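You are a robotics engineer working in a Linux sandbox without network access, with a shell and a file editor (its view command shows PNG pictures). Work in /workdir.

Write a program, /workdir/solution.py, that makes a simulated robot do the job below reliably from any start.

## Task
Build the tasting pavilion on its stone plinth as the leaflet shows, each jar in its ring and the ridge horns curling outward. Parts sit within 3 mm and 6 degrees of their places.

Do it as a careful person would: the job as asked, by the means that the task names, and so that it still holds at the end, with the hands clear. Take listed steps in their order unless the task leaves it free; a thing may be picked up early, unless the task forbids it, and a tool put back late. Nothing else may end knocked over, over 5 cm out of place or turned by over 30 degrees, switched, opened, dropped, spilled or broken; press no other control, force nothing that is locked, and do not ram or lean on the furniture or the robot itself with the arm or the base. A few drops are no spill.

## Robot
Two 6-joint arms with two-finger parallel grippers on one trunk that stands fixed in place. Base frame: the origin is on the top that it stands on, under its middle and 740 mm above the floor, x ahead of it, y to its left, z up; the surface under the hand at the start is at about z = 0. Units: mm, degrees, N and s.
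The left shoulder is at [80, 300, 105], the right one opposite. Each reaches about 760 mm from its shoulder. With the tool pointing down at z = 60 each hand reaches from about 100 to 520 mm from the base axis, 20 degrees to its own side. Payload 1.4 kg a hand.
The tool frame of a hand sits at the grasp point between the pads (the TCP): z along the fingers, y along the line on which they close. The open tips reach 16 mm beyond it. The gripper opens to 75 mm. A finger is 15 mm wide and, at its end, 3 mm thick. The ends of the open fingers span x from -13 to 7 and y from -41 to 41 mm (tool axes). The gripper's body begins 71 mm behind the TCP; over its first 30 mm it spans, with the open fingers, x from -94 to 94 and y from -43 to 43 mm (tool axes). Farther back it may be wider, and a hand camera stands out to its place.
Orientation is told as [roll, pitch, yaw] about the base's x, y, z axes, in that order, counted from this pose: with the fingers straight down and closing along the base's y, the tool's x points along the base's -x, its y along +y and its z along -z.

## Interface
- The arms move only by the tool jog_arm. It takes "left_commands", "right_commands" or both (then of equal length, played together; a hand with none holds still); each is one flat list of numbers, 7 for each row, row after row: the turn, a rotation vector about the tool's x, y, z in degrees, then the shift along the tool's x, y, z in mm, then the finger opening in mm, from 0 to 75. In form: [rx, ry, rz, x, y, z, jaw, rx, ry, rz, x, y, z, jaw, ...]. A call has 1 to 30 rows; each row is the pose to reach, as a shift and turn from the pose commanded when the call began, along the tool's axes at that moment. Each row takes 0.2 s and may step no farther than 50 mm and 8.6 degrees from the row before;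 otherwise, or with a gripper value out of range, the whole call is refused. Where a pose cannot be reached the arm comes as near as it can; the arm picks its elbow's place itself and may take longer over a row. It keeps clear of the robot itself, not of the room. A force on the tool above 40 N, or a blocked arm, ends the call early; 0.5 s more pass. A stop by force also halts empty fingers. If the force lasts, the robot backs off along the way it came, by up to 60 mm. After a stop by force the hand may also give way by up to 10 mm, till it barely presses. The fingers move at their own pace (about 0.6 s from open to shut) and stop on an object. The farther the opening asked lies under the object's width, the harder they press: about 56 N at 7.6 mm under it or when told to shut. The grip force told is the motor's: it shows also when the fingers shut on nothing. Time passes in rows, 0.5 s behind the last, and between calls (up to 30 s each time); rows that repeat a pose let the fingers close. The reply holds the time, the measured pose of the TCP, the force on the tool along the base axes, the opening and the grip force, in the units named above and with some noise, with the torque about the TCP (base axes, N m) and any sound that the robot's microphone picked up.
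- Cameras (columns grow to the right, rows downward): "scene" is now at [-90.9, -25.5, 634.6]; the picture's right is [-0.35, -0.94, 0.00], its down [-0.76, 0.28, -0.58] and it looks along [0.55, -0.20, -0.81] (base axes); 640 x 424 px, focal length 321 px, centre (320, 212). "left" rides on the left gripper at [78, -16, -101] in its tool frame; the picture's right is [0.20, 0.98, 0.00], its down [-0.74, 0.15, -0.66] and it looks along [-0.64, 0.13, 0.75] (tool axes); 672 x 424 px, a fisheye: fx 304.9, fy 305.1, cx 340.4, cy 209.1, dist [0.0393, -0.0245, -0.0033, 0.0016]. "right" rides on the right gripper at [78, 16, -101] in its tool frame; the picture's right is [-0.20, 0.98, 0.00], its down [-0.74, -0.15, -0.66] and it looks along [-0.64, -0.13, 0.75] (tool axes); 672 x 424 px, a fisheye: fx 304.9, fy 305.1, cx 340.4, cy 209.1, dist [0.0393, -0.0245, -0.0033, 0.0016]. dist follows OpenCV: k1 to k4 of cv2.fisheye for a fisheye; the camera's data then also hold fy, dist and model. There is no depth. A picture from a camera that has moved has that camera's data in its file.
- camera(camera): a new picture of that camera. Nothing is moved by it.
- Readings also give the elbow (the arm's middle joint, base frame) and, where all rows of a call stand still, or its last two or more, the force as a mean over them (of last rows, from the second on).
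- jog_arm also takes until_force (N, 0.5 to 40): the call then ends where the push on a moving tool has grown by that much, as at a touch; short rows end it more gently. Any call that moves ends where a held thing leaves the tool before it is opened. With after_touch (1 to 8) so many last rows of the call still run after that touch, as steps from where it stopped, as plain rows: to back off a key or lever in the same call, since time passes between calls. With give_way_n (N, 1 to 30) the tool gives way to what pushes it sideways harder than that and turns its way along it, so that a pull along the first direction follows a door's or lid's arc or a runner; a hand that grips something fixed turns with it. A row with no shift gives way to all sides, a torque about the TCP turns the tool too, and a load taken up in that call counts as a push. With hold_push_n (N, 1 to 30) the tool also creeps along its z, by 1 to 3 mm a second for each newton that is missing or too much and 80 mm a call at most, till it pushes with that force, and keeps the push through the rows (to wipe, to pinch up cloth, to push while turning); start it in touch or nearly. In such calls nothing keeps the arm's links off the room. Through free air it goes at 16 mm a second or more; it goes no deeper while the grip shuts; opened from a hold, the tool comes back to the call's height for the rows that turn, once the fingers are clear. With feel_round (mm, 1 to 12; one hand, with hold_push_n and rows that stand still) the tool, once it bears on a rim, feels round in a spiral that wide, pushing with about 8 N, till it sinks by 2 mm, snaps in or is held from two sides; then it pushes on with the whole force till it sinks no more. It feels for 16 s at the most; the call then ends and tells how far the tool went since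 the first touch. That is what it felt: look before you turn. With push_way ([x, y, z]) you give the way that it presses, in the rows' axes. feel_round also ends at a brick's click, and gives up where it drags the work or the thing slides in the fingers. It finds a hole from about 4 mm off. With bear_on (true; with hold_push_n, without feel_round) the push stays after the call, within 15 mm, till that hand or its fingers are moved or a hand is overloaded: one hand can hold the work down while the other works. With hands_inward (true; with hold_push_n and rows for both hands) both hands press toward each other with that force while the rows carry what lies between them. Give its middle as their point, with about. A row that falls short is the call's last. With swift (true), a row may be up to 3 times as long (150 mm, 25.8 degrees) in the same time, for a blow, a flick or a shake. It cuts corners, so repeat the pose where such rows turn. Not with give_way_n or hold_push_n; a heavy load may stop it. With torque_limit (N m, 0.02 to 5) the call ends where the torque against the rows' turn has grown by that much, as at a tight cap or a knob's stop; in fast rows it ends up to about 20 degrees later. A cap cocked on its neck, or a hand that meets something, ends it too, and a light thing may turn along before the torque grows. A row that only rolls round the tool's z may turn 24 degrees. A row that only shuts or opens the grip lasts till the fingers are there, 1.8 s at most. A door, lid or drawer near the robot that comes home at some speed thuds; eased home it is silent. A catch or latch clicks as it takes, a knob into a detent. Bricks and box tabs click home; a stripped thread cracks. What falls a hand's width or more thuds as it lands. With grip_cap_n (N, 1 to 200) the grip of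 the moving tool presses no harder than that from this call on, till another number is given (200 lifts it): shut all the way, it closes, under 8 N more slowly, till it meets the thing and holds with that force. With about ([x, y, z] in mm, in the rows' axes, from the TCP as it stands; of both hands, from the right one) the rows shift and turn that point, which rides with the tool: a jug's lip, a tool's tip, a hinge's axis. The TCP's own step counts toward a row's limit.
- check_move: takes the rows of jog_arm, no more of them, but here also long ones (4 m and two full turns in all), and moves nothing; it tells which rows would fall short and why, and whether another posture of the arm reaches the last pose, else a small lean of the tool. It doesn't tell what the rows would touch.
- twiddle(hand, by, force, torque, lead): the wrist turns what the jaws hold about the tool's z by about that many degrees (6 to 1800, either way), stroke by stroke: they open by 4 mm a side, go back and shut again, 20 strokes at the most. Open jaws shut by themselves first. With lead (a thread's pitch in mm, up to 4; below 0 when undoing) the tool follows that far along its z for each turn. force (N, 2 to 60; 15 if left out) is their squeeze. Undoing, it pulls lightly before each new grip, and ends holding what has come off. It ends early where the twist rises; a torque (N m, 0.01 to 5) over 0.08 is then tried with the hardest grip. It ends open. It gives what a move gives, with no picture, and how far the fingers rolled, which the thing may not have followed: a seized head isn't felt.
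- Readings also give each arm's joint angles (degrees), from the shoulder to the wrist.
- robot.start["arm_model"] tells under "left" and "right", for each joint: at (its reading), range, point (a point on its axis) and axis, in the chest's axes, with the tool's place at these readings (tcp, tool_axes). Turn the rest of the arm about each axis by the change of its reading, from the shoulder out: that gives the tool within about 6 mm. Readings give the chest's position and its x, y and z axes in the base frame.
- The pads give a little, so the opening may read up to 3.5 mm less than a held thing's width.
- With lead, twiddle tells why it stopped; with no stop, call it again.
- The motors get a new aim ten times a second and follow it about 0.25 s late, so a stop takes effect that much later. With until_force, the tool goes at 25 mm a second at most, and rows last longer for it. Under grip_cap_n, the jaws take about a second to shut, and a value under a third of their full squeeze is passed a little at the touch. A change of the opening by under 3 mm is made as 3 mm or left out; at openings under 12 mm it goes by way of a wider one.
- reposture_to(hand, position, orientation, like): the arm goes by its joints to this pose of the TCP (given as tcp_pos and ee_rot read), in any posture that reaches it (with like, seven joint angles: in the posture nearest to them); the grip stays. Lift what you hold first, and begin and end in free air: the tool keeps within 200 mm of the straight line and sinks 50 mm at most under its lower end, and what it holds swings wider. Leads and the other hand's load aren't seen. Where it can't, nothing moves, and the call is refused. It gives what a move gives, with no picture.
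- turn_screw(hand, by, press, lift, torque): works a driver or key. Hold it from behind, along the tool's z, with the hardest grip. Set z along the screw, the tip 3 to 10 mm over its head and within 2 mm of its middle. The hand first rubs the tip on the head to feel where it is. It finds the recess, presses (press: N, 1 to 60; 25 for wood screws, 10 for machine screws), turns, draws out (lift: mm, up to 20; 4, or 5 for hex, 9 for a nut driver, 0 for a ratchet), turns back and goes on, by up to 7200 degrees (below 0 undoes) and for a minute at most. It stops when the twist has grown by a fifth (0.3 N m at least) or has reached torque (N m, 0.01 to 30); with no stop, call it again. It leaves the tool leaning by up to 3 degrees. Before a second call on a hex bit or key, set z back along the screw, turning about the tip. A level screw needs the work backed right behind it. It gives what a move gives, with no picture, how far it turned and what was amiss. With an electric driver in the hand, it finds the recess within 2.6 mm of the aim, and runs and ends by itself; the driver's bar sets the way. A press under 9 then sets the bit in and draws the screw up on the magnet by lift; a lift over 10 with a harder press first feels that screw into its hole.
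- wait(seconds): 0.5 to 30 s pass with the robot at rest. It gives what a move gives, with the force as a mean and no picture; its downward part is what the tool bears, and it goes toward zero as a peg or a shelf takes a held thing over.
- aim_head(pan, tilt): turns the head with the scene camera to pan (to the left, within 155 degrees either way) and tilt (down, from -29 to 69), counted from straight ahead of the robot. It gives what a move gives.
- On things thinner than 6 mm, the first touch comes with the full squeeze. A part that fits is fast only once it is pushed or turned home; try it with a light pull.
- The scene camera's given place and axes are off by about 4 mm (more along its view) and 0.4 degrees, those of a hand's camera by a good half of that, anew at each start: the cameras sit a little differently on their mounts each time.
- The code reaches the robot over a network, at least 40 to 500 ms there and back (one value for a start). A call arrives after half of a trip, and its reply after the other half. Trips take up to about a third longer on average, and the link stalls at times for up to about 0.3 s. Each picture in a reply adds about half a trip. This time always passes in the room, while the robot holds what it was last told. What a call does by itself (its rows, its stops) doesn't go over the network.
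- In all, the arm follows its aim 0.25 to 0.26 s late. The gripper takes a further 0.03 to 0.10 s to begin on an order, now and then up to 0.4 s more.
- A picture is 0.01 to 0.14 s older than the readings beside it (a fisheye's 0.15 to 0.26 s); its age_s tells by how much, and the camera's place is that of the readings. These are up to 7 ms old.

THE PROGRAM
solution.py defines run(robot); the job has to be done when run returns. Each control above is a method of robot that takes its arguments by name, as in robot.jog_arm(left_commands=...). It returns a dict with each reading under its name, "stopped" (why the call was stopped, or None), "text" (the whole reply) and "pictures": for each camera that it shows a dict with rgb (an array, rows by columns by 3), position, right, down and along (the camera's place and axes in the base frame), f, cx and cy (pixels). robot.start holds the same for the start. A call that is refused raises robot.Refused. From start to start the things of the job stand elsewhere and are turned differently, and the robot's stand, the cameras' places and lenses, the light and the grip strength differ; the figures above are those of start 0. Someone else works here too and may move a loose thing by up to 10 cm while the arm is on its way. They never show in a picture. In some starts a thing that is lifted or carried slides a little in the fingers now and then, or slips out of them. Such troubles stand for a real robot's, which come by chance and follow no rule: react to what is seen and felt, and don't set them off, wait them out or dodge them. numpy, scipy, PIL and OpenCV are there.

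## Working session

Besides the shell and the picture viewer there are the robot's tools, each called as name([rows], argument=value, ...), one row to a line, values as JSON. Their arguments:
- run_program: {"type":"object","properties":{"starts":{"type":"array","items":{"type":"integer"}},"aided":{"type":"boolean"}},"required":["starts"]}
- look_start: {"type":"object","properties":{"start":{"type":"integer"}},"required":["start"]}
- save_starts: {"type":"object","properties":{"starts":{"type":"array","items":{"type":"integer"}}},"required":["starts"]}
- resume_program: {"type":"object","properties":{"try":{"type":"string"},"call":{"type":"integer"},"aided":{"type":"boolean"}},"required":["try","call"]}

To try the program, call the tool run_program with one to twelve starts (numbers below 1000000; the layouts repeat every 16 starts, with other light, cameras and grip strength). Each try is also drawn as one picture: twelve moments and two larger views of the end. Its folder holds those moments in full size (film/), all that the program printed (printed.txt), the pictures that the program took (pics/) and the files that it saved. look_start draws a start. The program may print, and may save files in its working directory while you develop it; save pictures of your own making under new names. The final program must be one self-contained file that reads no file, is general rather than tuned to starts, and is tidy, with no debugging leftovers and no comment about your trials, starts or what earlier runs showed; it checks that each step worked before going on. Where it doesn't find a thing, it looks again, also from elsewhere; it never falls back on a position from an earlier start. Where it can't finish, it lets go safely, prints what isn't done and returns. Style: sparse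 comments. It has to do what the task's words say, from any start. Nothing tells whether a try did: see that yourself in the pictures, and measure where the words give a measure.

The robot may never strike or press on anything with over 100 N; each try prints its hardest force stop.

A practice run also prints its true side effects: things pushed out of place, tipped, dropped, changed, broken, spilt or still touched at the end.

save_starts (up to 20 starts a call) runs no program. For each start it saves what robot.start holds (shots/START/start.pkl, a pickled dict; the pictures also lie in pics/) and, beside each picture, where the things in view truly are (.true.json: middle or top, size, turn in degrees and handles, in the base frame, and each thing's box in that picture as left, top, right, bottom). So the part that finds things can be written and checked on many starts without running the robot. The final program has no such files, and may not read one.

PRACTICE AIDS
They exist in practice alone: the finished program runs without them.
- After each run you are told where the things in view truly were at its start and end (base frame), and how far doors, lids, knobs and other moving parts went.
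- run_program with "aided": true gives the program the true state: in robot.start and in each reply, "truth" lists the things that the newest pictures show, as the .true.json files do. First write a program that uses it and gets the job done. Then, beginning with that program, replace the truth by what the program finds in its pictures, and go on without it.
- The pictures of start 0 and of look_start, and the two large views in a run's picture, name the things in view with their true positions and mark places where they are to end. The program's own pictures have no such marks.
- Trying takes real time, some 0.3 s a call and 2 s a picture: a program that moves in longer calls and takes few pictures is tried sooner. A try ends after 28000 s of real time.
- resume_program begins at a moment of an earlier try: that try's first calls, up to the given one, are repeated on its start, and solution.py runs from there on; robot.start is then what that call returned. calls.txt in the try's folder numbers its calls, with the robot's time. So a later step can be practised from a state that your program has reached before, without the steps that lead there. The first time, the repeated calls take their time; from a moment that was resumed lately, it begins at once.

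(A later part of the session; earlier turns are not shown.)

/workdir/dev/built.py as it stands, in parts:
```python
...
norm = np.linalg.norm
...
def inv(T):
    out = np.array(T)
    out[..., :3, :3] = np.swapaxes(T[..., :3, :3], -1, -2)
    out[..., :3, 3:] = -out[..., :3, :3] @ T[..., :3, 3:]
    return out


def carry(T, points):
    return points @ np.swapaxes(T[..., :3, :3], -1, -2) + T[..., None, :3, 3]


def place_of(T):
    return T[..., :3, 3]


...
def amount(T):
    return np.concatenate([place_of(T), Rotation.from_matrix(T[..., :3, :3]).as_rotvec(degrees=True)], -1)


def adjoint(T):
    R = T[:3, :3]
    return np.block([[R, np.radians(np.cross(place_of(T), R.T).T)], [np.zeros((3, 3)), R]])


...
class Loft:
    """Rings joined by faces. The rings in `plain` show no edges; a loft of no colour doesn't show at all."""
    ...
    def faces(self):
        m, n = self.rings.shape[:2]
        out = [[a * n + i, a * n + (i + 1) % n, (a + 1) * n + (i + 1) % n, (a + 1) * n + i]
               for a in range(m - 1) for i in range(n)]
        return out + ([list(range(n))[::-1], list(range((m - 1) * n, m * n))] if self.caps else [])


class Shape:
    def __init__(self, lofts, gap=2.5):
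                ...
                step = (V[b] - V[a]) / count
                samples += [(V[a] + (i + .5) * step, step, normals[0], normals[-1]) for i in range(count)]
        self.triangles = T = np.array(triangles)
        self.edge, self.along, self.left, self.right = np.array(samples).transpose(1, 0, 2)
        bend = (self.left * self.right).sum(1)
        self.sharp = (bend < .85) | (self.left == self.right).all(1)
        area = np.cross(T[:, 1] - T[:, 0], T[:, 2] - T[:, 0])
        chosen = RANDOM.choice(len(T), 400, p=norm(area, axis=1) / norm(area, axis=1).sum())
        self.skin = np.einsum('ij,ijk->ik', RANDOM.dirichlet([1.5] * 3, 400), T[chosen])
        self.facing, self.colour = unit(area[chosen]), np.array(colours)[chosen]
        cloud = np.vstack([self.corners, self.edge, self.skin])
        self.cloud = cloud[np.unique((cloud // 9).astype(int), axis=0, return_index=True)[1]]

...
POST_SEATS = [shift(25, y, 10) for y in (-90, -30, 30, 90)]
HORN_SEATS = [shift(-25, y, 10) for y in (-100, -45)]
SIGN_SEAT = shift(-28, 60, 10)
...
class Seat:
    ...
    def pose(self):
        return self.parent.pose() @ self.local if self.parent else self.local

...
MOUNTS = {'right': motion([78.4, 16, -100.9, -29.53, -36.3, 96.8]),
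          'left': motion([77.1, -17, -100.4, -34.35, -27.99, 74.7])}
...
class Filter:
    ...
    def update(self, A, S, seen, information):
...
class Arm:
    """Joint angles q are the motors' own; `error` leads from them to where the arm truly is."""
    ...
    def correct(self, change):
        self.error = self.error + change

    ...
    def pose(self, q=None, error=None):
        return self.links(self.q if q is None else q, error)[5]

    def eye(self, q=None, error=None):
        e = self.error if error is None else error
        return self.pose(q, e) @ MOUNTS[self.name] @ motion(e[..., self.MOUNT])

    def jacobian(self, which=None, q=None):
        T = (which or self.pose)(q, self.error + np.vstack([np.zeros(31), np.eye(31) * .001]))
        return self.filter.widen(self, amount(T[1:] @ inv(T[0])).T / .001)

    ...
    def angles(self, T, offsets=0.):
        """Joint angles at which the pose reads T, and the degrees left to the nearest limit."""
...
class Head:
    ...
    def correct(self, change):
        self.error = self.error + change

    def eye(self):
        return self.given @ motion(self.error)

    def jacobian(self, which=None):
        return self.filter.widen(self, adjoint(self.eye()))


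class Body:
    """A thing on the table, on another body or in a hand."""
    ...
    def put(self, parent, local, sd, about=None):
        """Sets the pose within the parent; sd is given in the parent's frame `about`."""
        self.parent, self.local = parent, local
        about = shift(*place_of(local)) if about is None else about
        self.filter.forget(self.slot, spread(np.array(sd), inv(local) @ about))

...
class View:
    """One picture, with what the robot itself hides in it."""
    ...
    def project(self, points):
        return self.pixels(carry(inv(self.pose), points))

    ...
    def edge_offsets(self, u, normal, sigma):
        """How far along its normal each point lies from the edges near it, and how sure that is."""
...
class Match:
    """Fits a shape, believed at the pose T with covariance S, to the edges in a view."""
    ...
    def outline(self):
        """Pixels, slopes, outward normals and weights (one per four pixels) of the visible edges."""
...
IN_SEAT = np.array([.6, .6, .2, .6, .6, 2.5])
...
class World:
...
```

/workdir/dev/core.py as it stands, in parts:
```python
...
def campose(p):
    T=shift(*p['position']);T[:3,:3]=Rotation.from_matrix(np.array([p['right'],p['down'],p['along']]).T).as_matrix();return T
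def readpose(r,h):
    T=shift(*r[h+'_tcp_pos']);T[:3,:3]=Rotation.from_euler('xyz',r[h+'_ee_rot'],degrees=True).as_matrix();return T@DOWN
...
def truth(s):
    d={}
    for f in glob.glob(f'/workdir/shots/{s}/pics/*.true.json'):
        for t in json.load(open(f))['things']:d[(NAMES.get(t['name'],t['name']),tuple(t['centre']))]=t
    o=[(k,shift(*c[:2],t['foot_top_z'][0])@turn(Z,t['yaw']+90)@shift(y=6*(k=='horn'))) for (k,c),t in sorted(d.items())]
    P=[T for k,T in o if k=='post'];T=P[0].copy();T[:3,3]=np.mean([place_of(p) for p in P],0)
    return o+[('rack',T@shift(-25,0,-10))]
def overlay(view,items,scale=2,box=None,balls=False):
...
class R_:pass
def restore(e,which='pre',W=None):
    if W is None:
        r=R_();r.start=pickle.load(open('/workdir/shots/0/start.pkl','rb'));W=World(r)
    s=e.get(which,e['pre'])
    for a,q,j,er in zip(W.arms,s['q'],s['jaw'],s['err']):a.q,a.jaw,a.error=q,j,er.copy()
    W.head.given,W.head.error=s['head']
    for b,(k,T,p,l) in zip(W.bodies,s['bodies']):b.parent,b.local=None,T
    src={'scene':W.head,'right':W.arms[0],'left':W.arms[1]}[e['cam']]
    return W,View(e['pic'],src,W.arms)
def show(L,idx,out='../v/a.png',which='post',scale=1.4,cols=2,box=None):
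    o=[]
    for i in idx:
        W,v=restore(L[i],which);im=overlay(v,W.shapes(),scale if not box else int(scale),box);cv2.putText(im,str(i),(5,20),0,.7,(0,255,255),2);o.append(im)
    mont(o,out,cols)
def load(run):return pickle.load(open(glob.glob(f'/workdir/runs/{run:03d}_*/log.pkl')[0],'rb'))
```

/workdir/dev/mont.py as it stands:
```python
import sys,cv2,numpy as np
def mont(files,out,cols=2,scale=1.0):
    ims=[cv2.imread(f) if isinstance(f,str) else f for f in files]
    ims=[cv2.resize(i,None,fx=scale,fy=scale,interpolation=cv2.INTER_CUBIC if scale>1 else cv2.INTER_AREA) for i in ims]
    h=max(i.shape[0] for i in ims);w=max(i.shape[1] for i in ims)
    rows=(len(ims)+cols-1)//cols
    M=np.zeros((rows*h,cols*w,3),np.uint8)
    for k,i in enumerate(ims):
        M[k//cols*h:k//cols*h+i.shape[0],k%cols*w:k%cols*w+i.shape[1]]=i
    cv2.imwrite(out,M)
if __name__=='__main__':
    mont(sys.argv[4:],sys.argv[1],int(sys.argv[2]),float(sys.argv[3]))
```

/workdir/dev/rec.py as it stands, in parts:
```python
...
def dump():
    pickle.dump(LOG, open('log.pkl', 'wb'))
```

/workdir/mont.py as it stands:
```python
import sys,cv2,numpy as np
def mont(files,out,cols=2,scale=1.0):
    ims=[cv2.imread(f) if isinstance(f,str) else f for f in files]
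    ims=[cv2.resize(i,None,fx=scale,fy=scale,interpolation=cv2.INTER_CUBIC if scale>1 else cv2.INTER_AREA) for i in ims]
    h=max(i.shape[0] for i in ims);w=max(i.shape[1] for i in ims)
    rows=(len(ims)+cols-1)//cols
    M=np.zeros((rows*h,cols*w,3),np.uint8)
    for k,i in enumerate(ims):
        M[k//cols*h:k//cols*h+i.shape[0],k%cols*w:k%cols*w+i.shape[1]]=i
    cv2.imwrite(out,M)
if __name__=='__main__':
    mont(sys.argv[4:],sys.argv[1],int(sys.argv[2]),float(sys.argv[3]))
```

View /workdir/v/a.png

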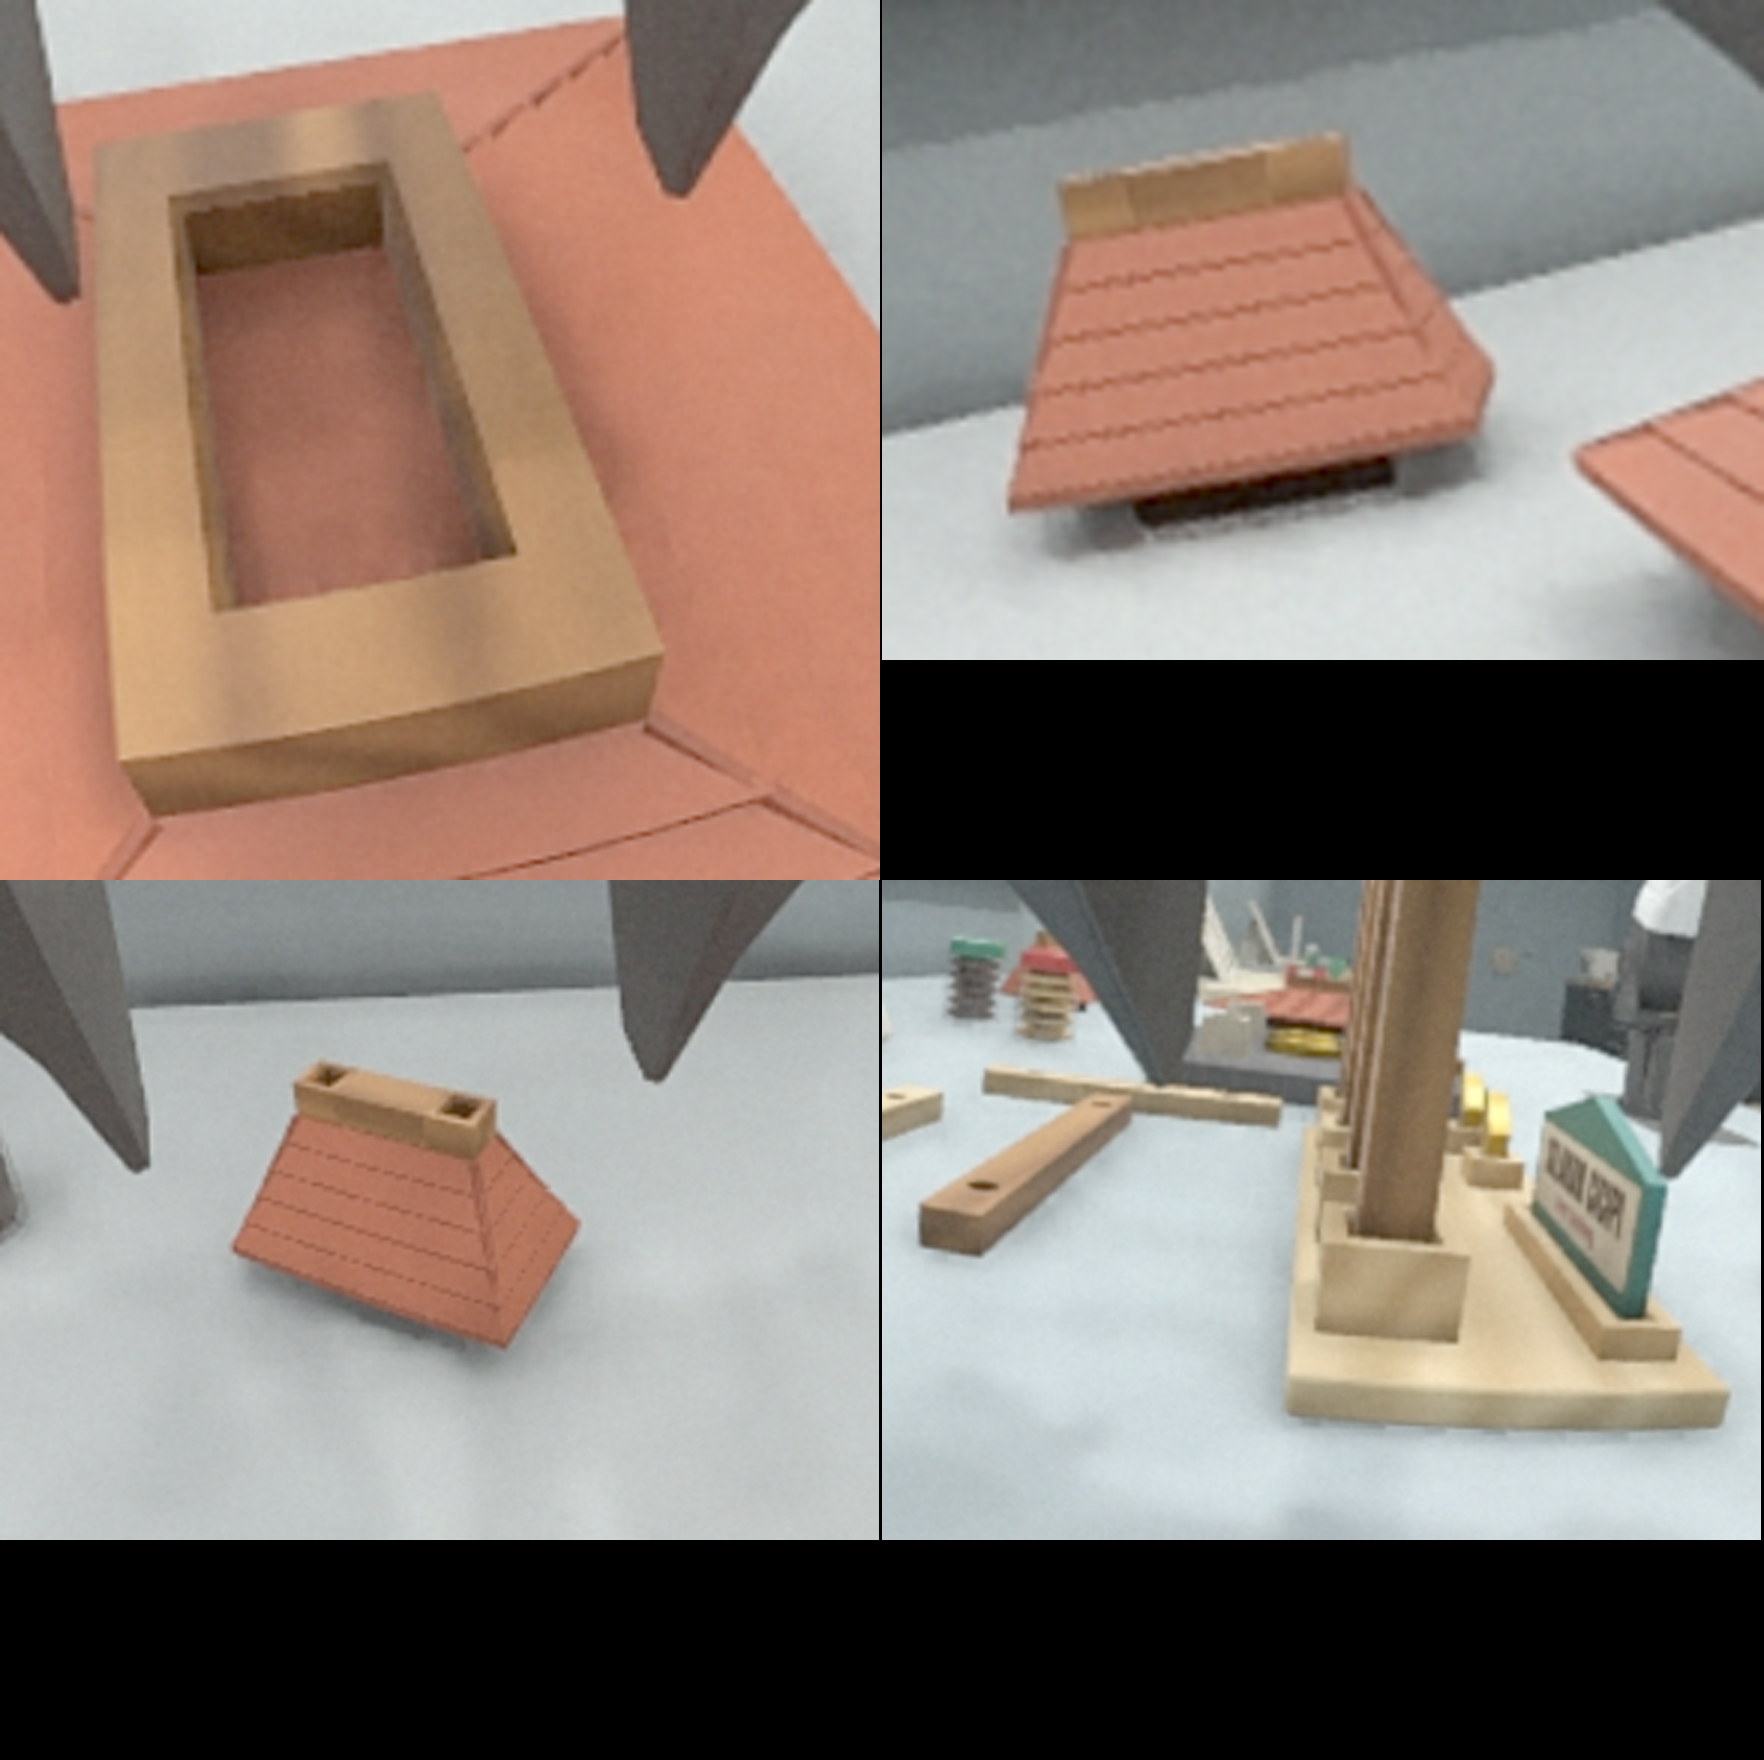

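```bash
cd /workdir/dev && cat > fit.py <<'E'
from core import *
import built
def cup2(colour,outer,mouth,z,x,y,taper=0.,ch=(2,3)):
    (a,b),(c,d),(foot,top)=outer,mouth,z
    return Loft(colour,[rect(a+taper,b+taper,foot,x,y),rect(a,b,top,x,y),rect(c,d,top,x,y),rect(c-ch[0],d-ch[0],top-ch[1],x,y),rect(c-ch[0],d-ch[0],foot,x,y)],False,(3,4),False)
def L_(c,r,**k):return Loft(c,r,solid=False,**k)
from pars import DEF
PAR={k:{n:float(v[0]) for n,v in d[0].items()} for k,d in DEF.items()}
def lofts(kind,p=None):
    class P:pass
    o=P();o.__dict__.update(p or PAR[kind]);return DEF[kind][1](o,globals())
def index(ls,gap=2.5):
    out=[];base=0
    for l in ls:
        V,n,sides=l.points,l.rings.shape[1],{}
        if l.colour:
            for f in l.faces():
                for a,b in zip(f,f[1:]+f[:1]):sides[(min(a,b),max(a,b))]=1
            for a,b in sides:
                if a//n in l.plain and b//n in l.plain:continue
                c=max(1,round(norm(V[b]-V[a])/gap));out+=[(base+a,base+b,(i+.5)/c) for i in range(c)]
        base+=len(V)
    o=np.array(out);return o[:,0].astype(int),o[:,1].astype(int),o[:,2:]
def key(kind):return kind.split()[1] if 'jar' in kind else kind
class BA:
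    def __init__(s):
        r=R_();r.start=pickle.load(open('/workdir/shots/0/start.pkl','rb'));s.W=World(r);s.pics=[];s.prior={};s.extra=[]
        s.cols={};k=0
        for kind in DEF:
            for n in DEF[kind][0]:s.cols[kind,n]=k;k+=1
        s.np=k;s.swell=0.
    def body(s,kind,parent,local,sd):
        b=Body(kind,s.W.filter);b.put(parent,local,np.array(sd,float));s.prior[b]=(local.copy(),s.W.filter.P[b.slot,b.slot]+np.eye(6)*1e-8);return b
    def add(s,cam,pic,q,jaw,bodies,name=''):
        s.pics.append(dict(cam=cam,pic=pic,q=q,jaw=jaw,bodies=bodies,loc=np.zeros(18),name=name))
    def shapes(s):
        s.sh={};s.dv={}
        for kind in DEF:
            ls=lofts(kind);s.sh[kind]=Shape(ls);a,b,t=index(ls);V=s.sh[kind].corners;D=[]
            for n in PAR[kind]:
                d=(np.vstack([l.points for l in lofts(kind,{**PAR[kind],n:PAR[kind][n]+.01})])-V)/.01;D.append(d[a]*(1-t)+d[b]*t)
            s.dv[kind]=np.array(D).transpose(1,2,0)
        for b in s.prior:b.shape=s.sh[key(b.kind)]
    def view(s,e):
        W=s.W
        for k,a in enumerate(W.arms):a.q,a.jaw=e['q'][k],e['jaw'][k];a.error[25:]=e['loc'][6*k:6*k+6]
        src={'scene':W.head,'right':W.arms[0],'left':W.arms[1]}[e['cam']]
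        if e['cam']=='scene':W.head.given=campose(e['pic'])
        return View(e['pic'],src,W.arms)
    def step(s,sigma,free=True,verbose=False):
        W=s.W;s.shapes();n=len(W.filter.P);N=n+s.np+1;H=np.zeros((N,N));g=np.zeros(N);back=[];stat={}
        li=np.r_[25:31,56:62];lp=np.diag(1/np.tile(Arm.DOUBT[25:],2)**2)
        for e in s.pics:
            v=s.view(e);h=np.zeros((N,N));gg=np.zeros(N);Jc=v.source.jacobian(v.source.eye)
            items=[(b.shape,b.pose()) for b in e['bodies']];e['sup']={}
            for k,b in enumerate(e['bodies']):
                T=items[k][1]
                if v.fisheye and norm(place_of(T)-place_of(v.pose))>520:continue
                m=Match(v,b.shape,T,np.eye(6),v.blockers+items[:k]+items[k+1:])
                if m.size<6:continue
                u,sl,nr,w=m.outline();off,sure=v.edge_offsets(u+nr*(s.swell*m.rim)[:,None],nr,sigma)
                Jm=np.einsum('ij,ijk->ik',nr,sl);J=np.zeros((len(u),N));J[:,:n]=Jm@adjoint(inv(T))@(b.jacobian()-Jc)
                kk=key(b.kind);c0=n+s.cols[kk,next(iter(PAR[kk]))]
                if free:J[:,c0:c0+len(PAR[kk])]=np.einsum('ij,ijk->ik',Jm[:,:3],s.dv[kk][m.edges]);J[:,-1]=m.rim
                ww=w*sure/(.5*sigma)**2/(1+m.size/150);c=np.flatnonzero(abs(J).sum(0));Jx=J[:,c]
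                h[np.ix_(c,c)]+=Jx.T@(Jx*ww[:,None]);gg[c]+=Jx.T@(ww*off)
                stat.setdefault(kk,[]).append(((w*sure).sum(),w.sum(),(w*sure*off**2).sum()));e['sup'][b]=(w*sure).sum()/w.sum()
            h[np.ix_(li,li)]+=lp;gg[li]-=lp@e['loc'][:12]
            K=np.linalg.inv(h[np.ix_(li,li)]);B=h[:,li].copy();B[li]=0;gl=gg[li].copy()
            h-=B@K@B.T;gg-=B@K@gl;h[li]=0;h[:,li]=0;gg[li]=0;H+=h;g+=gg;back.append((K,B,gl))
        for a in W.arms+[W.head]:
            i=np.arange(a.slot.start,a.slot.stop);H[i,i]+=1/a.DOUBT**2;g[i[:25]]-=(a.error/a.DOUBT**2)[:25]
        for b in W.bodies:i=np.arange(b.slot.start,b.slot.stop);H[i,i]+=1
        for b,(T,S) in s.prior.items():
            I=np.linalg.inv(S);H[b.slot,b.slot]+=I;g[b.slot]-=I@amount(inv(T)@b.local)
        for (kind,nm),c in s.cols.items():
            v0,sd=DEF[kind][0][nm];H[n+c,n+c]+=1/sd**2;g[n+c]-=(PAR[kind][nm]-v0)/sd**2*free
        H[-1,-1]+=100
        C=np.linalg.inv(H);d=C@g
        for m in W.filter.members:m.correct(d[m.slot])
        for (kind,nm),c in s.cols.items():PAR[kind][nm]+=d[n+c]
        s.swell+=d[-1]
        for e,(K,B,gl) in zip(s.pics,back):e['loc'][:12]+=K@(gl-B.T@d)
        print(sigma,' '.join(f'{k}:{np.sum(v,0)[0]/np.sum(v,0)[1]:.2f}/{np.sqrt(np.sum(v,0)[2]/np.sum(v,0)[0]):.2f}' for k,v in stat.items()),flush=True)
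        if verbose:
            for kind in DEF:print(kind,' '.join(f'{nm}={v:.2f}({np.sqrt(C[n+s.cols[kind,nm],n+s.cols[kind,nm]]):.1f})' for nm,v in PAR[kind].items()))
            print('swell',s.swell,'local sd',np.sqrt(np.mean([(e['loc'][:6] if e['cam']=='right' else e['loc'][6:12])**2 for e in s.pics if e['cam']!='scene'],0)))
            for a in W.arms:print(a.error[:25])
            print(W.head.error)
    def draw(s,idx,out='../v/a.png',scale=1.4,cols=2,zoom=None):
        s.shapes();o=[]
        for i in idx:
            e=s.pics[i];v=s.view(e);items=[(b.shape,b.pose()) for b in e['bodies']];box=None
            if zoom:
                b=[b for b in e['bodies'] if b.kind==zoom[0]][0];u=v.project(carry(b.pose(),b.shape.middle[None]))[0]
                u=(np.array([671,423])-u if v.fisheye else u).astype(int);r=zoom[1];u=u.clip(r,np.array([640,424])-r);box=(u[0]-r,u[1]-r,u[0]+r,u[1]+r)
            im=overlay(v,items,scale,box);cv2.putText(im,f"{i} {e['name']}",(5,20),0,.7,(0,255,255),2);o.append(im)
        mont(o,out,cols)
E
cat > pars.py <<'E'
import numpy as np
def D(**k):return {n:(v if isinstance(v,tuple) else (v,3.)) for n,v in k.items()}
def plinth(p,g):
    L_,rect,cup2,circle=g['L_'],g['rect'],g['cup2'],g['circle']
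    return [L_('stone',[rect(p.a,p.b,p.z0),rect(p.a,p.b,p.z1)]),cup2('teak',(p.sa,p.sb),(p.sc,p.sd),(20,p.sz),p.sx,0)]+[cup2('sand',(p.o,p.o),(p.m,p.m),(20,p.oz),p.h+i*p.ox,j*p.oy,p.t) for i in(1,-1) for j in(-1,1)]+[L_('gold',[circle(d,z,p.h,y) for d,z in((p.ro,20),(p.ro,p.rz),(p.ri,p.rz),(p.ri,20))],caps=False) for y in(-p.ry,p.ry)]
def rack(p,g):
    L_,rect,cup2=g['L_'],g['rect'],g['cup2']
    return [L_('pine',[rect(p.a,p.b,0,p.x,p.y),rect(p.a,p.b,p.z,p.x,p.y)]),cup2('pine',(p.sa,p.sb),(p.sc,p.sd),(10,p.sz),p.sx,p.sy)]+[cup2('pine',(p.o,p.o),(p.m,p.m),(10,p.oz),25,y) for y in(-90,-30,30,90)]+[cup2('pine',(p.ha,p.hb),(p.hc,p.hd),(10,p.hz),p.hx,y) for y in(p.h0,p.h1)]
def jar(p,g):
    L_,circle=g['L_'],g['circle']
    return [L_('red',[circle(p.d,p.z0),circle(p.d,p.z1)]),L_('glass',[circle(p.g,0),circle(p.g,p.z0)],plain=(1,))]
def post(p,g):
    L_,rect,circle=g['L_'],g['rect'],g['circle']
    return [L_('teak',[rect(p.a,p.a,0),rect(p.a,p.a,p.s)]),L_('teak',[circle(d,z,n=12) for d,z in((p.d,p.s),(p.d,p.z1),(p.t,p.z2))],plain=(1,))]
def beam(p,g):
    L_,rect,circle=g['L_'],g['rect'],g['circle']
    return [L_('teak',[rect(p.a,p.b,0),rect(p.a,p.b,p.h)])]+[L_('hole',[circle(p.d,z,0,y,16) for z in(-.01,p.h+.01)],caps=False) for y in(-p.r,p.r)]
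def wide(p,g):
    L_,rect,cup2=g['L_'],g['rect'],g['cup2']
    return [L_('tile',[rect(p.a,p.b,p.e0),rect(p.a,p.b,p.e1),rect(p.ta,p.tb,p.tz)]),L_('teak',[rect(p.ca,p.cb,p.tz),rect(p.ca,p.cb,p.cz),rect(p.ma,p.mb,p.cz),rect(p.ia,p.ib,p.cz-p.ch),rect(p.ia,p.ib,p.fz)],caps=False,plain=(3,))]
def steep(p,g):
    L_,rect=g['L_'],g['rect']
    return [L_('tile',[rect(p.a,p.b,p.e0),rect(p.a,p.b,p.e1),rect(p.ta,p.tb,p.tz)]),L_('teak',[rect(p.ra,p.rb,p.tz),rect(p.ra,p.rb,p.rz)]),L_('teak',[rect(p.na,p.nb,0),rect(p.na,p.nb,p.e0)],plain=(1,))]+[L_('hole',[rect(p.ha,p.hb,z,0,y) for z in(p.rz+.01,64)],caps=False,plain=(1,)) for y in(-p.hy,p.hy)]
def horn(p,g):
    return [g['L_']('gold',g['plate']([(-p.w,0),(p.w,0),(p.w,p.z0),(p.y1,20),(p.y2,28),(p.y3,p.z3),(p.y4,p.z4),(p.y5,22),(-p.w,p.z6)],p.t))]
def sign(p,g):
    return [g['L_']('teal',g['plate']([(-p.w,0),(p.w,0),(p.w,p.z0),(0,p.z1),(-p.w,p.z0)],p.t))]
DEF={'plinth':(D(a=195,b=250,z0=1,z1=19.5,sa=15,sb=100,sc=7.9,sd=93.4,sz=30,sx=-82.5,o=26,m=19.2,oz=42,h=12.5,ox=48,oy=70,t=6,ro=54,ri=47.5,rz=27,ry=27),plinth),
'rack':(D(a=90,b=250,x=0,y=0,z=10,sa=14,sb=100,sc=8,sd=94,sz=18,sx=-28,sy=60,o=27,m=20,oz=30,ha=18,hb=20,hc=12,hd=14,hz=20,hx=-25,h0=-100,h1=-45),rack),
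'jar':(D(d=44,g=42,z0=52,z1=63),jar),'post':(D(a=16,s=114,d=7.5,z1=134,z2=138.5,t=4),post),
'long beam':(D(a=18,b=190,h=12,d=9,r=70),beam),'short beam':(D(a=18,b=146,h=12,d=9,r=48),beam),
'wide roof':(D(a=176,b=224,e0=16,e1=19,ta=48,tb=91,tz=48,ca=50,cb=92.5,cz=61,ma=30,mb=64,ia=27,ib=61,ch=(3,.1),fz=48),wide),
'steep roof':(D(a=62,b=104,e0=13,e1=16,ta=16,tb=66,tz=62,ra=16,rb=65,rz=74,na=26,nb=60,ha=11,hb=13,hy=24),steep),
'horn':(D(w=5,t=8,z0=12,y1=3,y2=-3,y3=-13,z3=33,y4=-17,z4=28,y5=-9,z6=15),horn),'sign':(D(w=45,t=5,z0=38,z1=50),sign)}
E
cat > f1.py <<'E'
from fit import *
def base():
    B=BA();W=B.W;tr=truth(0);rackT=[T for k,T in tr if k=='rack'][0]
    def rackset(T,sd):
        r=B.body('rack',None,T,sd)
        return [r]+[B.body(k,r,S,IN_SEAT) for k,ss in(('post',POST_SEATS),('horn',HORN_SEATS),('sign',[SIGN_SEAT])) for S in ss]
    tab=[B.body(k,None,T,[.4,.4,.05,.03,.03,.4 if 'jar' not in k else .01]) for k,T in tr if k not in('rack','post','horn','sign')]
    rs=rackset(rackT,[.4,.4,.05,.03,.03,.4])
    W.arms[0].error[:6]=[-.1,-.2,.5,.8,-.7,-4.05];W.arms[0].error[19:25]=[.87,.69,3.9,-.26,.14,0]
    W.arms[1].error[:25]=[0.17,0.09,-1.98,-0.18,-0.47,2.46,0.04,0.36,0.63,0,0,0.14,0.45,0.85,0.67,-0.51,-1.25,0.24,2.66,-1.7,1.51,1.34,-0.18,0.35,0]
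    for run,rng in(('002',range(34)),('003',range(19,76))):
        L=pickle.load(open(f'../runs/{run}_start0/log.pkl','rb'))
        for i in rng:
            e=L[i];q=[a.angles(readpose(e['last'],a.name))[0] for a in W.arms]
            for k,a in enumerate(W.arms):
                if a.name==e['cam']:q[k]=a.angles(campose(e['pic'])@inv(MOUNTS[a.name]))[0]
            B.add(e['cam'],e['pic'],q,[e['last'][a.name+'_grip_width'] for a in W.arms],tab+rs,f'{run}:{i}')
    L=load(7)
    for i,e in enumerate(L[:21]):B.add(e['cam'],e['pic'],e['pre']['q'],e['pre']['jaw'],tab+rs,f'7:{i}')
    return B,tab,rs
if __name__=='__main__':
    B,tab,rs=base()
    for sg in(5,4,3):B.step(sg,False)
    for sg in(2.5,2,1.5,1.2,1,1):B.step(sg)
    B.step(.8,verbose=True)
    for b in tab+rs:print(b.kind,amount(inv(B.prior[b][0])@b.local))
    print([(e['name'],round(np.mean(list(e['sup'].values())),2)) for e in B.pics if e['sup'] and np.mean(list(e['sup'].values()))<.45])
    pickle.dump((B.W.arms[0].error,B.W.arms[1].error,B.W.head.error,PAR,[b.local for b in tab+rs],[e['loc'] for e in B.pics]),open('f1.pkl','wb'))
E
time python f1.py
```

```text
5 jar:0.84/2.16 long beam:0.82/2.33 plinth:0.81/2.67 short beam:0.86/1.85 steep roof:0.85/1.54 wide roof:0.82/2.22 rack:0.84/1.89 post:0.82/2.32 horn:0.81/1.79 sign:0.87/1.96
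4 jar:0.83/1.50 long beam:0.81/1.79 plinth:0.82/1.81 short beam:0.85/1.38 steep roof:0.84/1.14 wide roof:0.80/1.88 rack:0.82/1.49 post:0.79/1.82 horn:0.79/1.50 sign:0.86/1.54
3 jar:0.82/1.01 long beam:0.79/1.29 plinth:0.80/1.23 short beam:0.83/0.99 steep roof:0.82/0.86 wide roof:0.77/1.60 rack:0.79/1.15 post:0.75/1.38 horn:0.75/1.29 sign:0.83/1.16
2.5 jar:0.81/0.74 long beam:0.79/0.95 plinth:0.80/0.92 short beam:0.82/0.75 steep roof:0.81/0.71 wide roof:0.76/1.42 rack:0.77/0.99 post:0.73/1.12 horn:0.71/1.19 sign:0.81/0.99
2 jar:0.80/0.48 long beam:0.78/0.69 plinth:0.78/0.59 short beam:0.81/0.53 steep roof:0.80/0.50 wide roof:0.77/0.97 rack:0.75/0.81 post:0.71/0.86 horn:0.68/1.04 sign:0.78/0.78
1.5 jar:0.78/0.44 long beam:0.75/0.55 plinth:0.76/0.51 short beam:0.79/0.41 steep roof:0.77/0.44 wide roof:0.77/0.58 rack:0.72/0.68 post:0.67/0.67 horn:0.65/0.88 sign:0.73/0.72
1.2 jar:0.75/0.44 long beam:0.74/0.47 plinth:0.74/0.48 short beam:0.78/0.35 steep roof:0.75/0.41 wide roof:0.76/0.47 rack:0.69/0.60 post:0.65/0.55 horn:0.63/0.71 sign:0.68/0.70
1 jar:0.72/0.45 long beam:0.73/0.39 plinth:0.73/0.44 short beam:0.77/0.32 steep roof:0.74/0.39 wide roof:0.75/0.41 rack:0.67/0.53 post:0.64/0.48 horn:0.62/0.56 sign:0.66/0.67
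1 jar:0.73/0.45 long beam:0.74/0.36 plinth:0.73/0.40 short beam:0.77/0.31 steep roof:0.74/0.36 wide roof:0.75/0.37 rack:0.68/0.49 post:0.65/0.45 horn:0.63/0.51 sign:0.70/0.60
0.8 jar:0.69/0.47 long beam:0.73/0.32 plinth:0.72/0.37 short beam:0.76/0.29 steep roof:0.72/0.35 wide roof:0.73/0.38 rack:0.65/0.42 post:0.63/0.40 horn:0.61/0.45 sign:0.69/0.44
plinth a=194.39(0.1) b=249.39(0.1) z0=2.92(0.0) z1=19.21(0.0) sa=15.10(0.0) sb=99.85(0.1) sc=7.73(0.0) sd=93.02(0.1) sz=30.13(0.0) sx=-82.20(0.0) o=26.20(0.0) m=19.24(0.0) oz=42.21(0.0) h=12.52(0.0) ox=47.90(0.0) oy=69.85(0.0) t=5.65(0.0) ro=53.56(0.0) ri=47.22(0.0) rz=27.08(0.0) ry=26.97(0.0)
rack a=89.11(0.1) b=249.66(0.1) x=-0.05(0.0) y=-0.14(0.0) z=8.78(0.0) sa=12.24(0.1) sb=102.47(0.2) sc=10.66(0.2) sd=94.43(0.3) sz=18.48(0.1) sx=-27.27(0.1) sy=60.11(0.1) o=30.43(0.0) m=19.86(0.1) oz=29.93(0.0) ha=19.82(0.1) hb=20.47(0.1) hc=11.62(0.2) hd=11.94(0.2) hz=21.07(0.1) hx=-25.08(0.1) h0=-100.33(0.1) h1=-45.15(0.1)
jar d=44.47(0.0) g=42.76(0.0) z0=49.91(0.0) z1=61.19(0.0)
post a=16.24(0.0) s=115.03(0.1) d=8.11(0.1) z1=134.56(0.2) z2=138.72(0.1) t=2.65(0.2)
long beam a=18.02(0.0) b=190.37(0.1) h=11.91(0.0) d=8.82(0.1) r=70.18(0.1)
short beam a=18.09(0.0) b=145.66(0.1) h=11.81(0.0) d=8.90(0.1) r=47.97(0.1)
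wide roof a=177.02(0.1) b=224.55(0.1) e0=22.51(0.1) e1=23.26(0.1) ta=56.75(1.1) tb=97.51(1.8) tz=45.53(0.1) ca=50.30(0.1) cb=92.16(0.1) cz=60.29(0.1) ma=29.78(0.1) mb=63.44(0.1) ia=27.28(0.1) ib=61.96(0.2) ch=3.01(0.1) fz=45.73(0.1)
steep roof a=61.47(0.2) b=103.84(0.1) e0=10.41(0.1) e1=14.17(0.2) ta=15.68(0.1) tb=65.76(0.1) tz=59.85(0.1) ra=15.86(0.1) rb=64.17(0.1) rz=72.57(0.1) na=26.02(0.4) nb=59.23(0.4) ha=13.83(0.3) hb=11.51(0.2) hy=24.12(0.1)
horn w=6.44(0.1) t=8.14(0.0) z0=12.29(2.9) y1=6.32(0.1) y2=-1.13(0.2) y3=-9.91(0.2) z3=33.13(0.1) y4=-16.45(0.2) z4=30.64(0.2) y5=-8.60(0.2) z6=12.07(0.9)
sign w=45.08(0.0) t=4.80(0.0) z0=37.68(0.2) z1=49.99(0.2)
swell -0.20294101565278014 local sd [0.54 0.55 0.54 0.19 0.15 0.14]
[-0.43 -0.63  1.25  0.34 -0.75 -4.05  0.04 -0.08  0.78  5.62  2.8   1.21 -0.13  0.15 -0.23  1.8  -0.7   0.03  0.25  1.06  0.94  3.36 -0.17  0.03 -0.04]
[-0.18 -0.5  -0.78 -0.24 -0.35  1.77  0.07  0.26  0.47  2.08 -1.27  0.8   0.91  1.22  0.47 -0.02 -0.54 -0.16 -0.09 -1.35  0.53  2.02 -0.27  0.2   0.26]
[ 2.34  0.3  -0.33 -0.5  -0.19 -0.11]
green jar [ 0.08 -0.11  0.1   0.02 -0.02 -0.  ]
long beam [-0.85 -0.78  0.09  0.03  0.   -0.07]
long beam [-0.86  0.35 -0.01 -0.01  0.03 -0.53]
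plinth [ 0.33 -0.17 -0.25  0.07  0.2   0.05]
red jar [-0.36  0.47  0.37  0.06  0.02 -0.  ]
short beam [ 0.19  0.37 -0.28  0.09 -0.03  0.1 ]
short beam [ 0.73  0.71 -0.15 -0.03 -0.   -0.04]
steep roof [ 0.26 -0.32 -0.06  0.02 -0.02 -0.24]
wide roof [-0.02  0.66  0.   -0.15 -0.08 -0.02]
rack [ 0.4  -0.44  0.18 -0.02  0.03 -0.04]
post [-0.11 -0.14 -0.15 -0.06  0.18  2.79]
post [-0.3   0.02 -0.06 -0.03  0.24 -3.19]
post [-0.23  0.03  0.08 -0.05  0.15 -0.26]
post [-0.32  0.09  0.13 -0.    0.19  0.38]
horn [ 0.31 -0.71  0.09 -0.73 -0.31 -0.57]
horn [ 0.23 -0.12 -0.02  0.04 -0.2  -1.08]
sign [ 0.34 -0.04 -0.01 -0.07 -0.26  0.03]
[('003:73', np.float64(0.4)), ('003:75', np.float64(0.42))]
real	0m42.419s
user	1m23.553s
sys	0m0.262s
```

```bash
cd /workdir/dev && cat > f2.py <<'E'
from f1 import *
def loaded():
    B,tab,rs=base();a,b,h,P,loc,l2=pickle.load(open('f1.pkl','rb'))
    B.W.arms[0].error,B.W.arms[1].error,B.W.head.error=a,b,h
    for k in P:
        for n in P[k]:
            if n in PAR[k]:PAR[k][n]=P[k][n]
    for x,l in zip(tab+rs,loc):x.local=l
    for e,l in zip(B.pics,l2):e['loc']=l
    return B,tab,rs
def near(B,kind,n):
    B.shapes();o=[]
    for i,e in enumerate(B.pics):
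        v=B.view(e);bs=[b for b in e['bodies'] if b.kind==kind]
        if not bs:continue
        b=bs[0];m=Match(v,b.shape,b.pose(),np.eye(6),v.blockers+[(x.shape,x.pose()) for x in e['bodies'] if x is not b]);o.append((-m.size,i))
    return [i for _,i in sorted(o)[:n]]
if __name__=='__main__':
    B,tab,rs=loaded();ims=[]
    for kind,r,sc in(('horn',50,6),('red jar',50,6),('steep roof',75,4)):
        B.draw(near(B,kind,6)[::2],'../v/b.png',sc,3,(kind,r));ims.append(cv2.imread('../v/b.png'))
    mont(ims,'../v/a.png',1)
E
python f2.py
```

```text
(no output)
```

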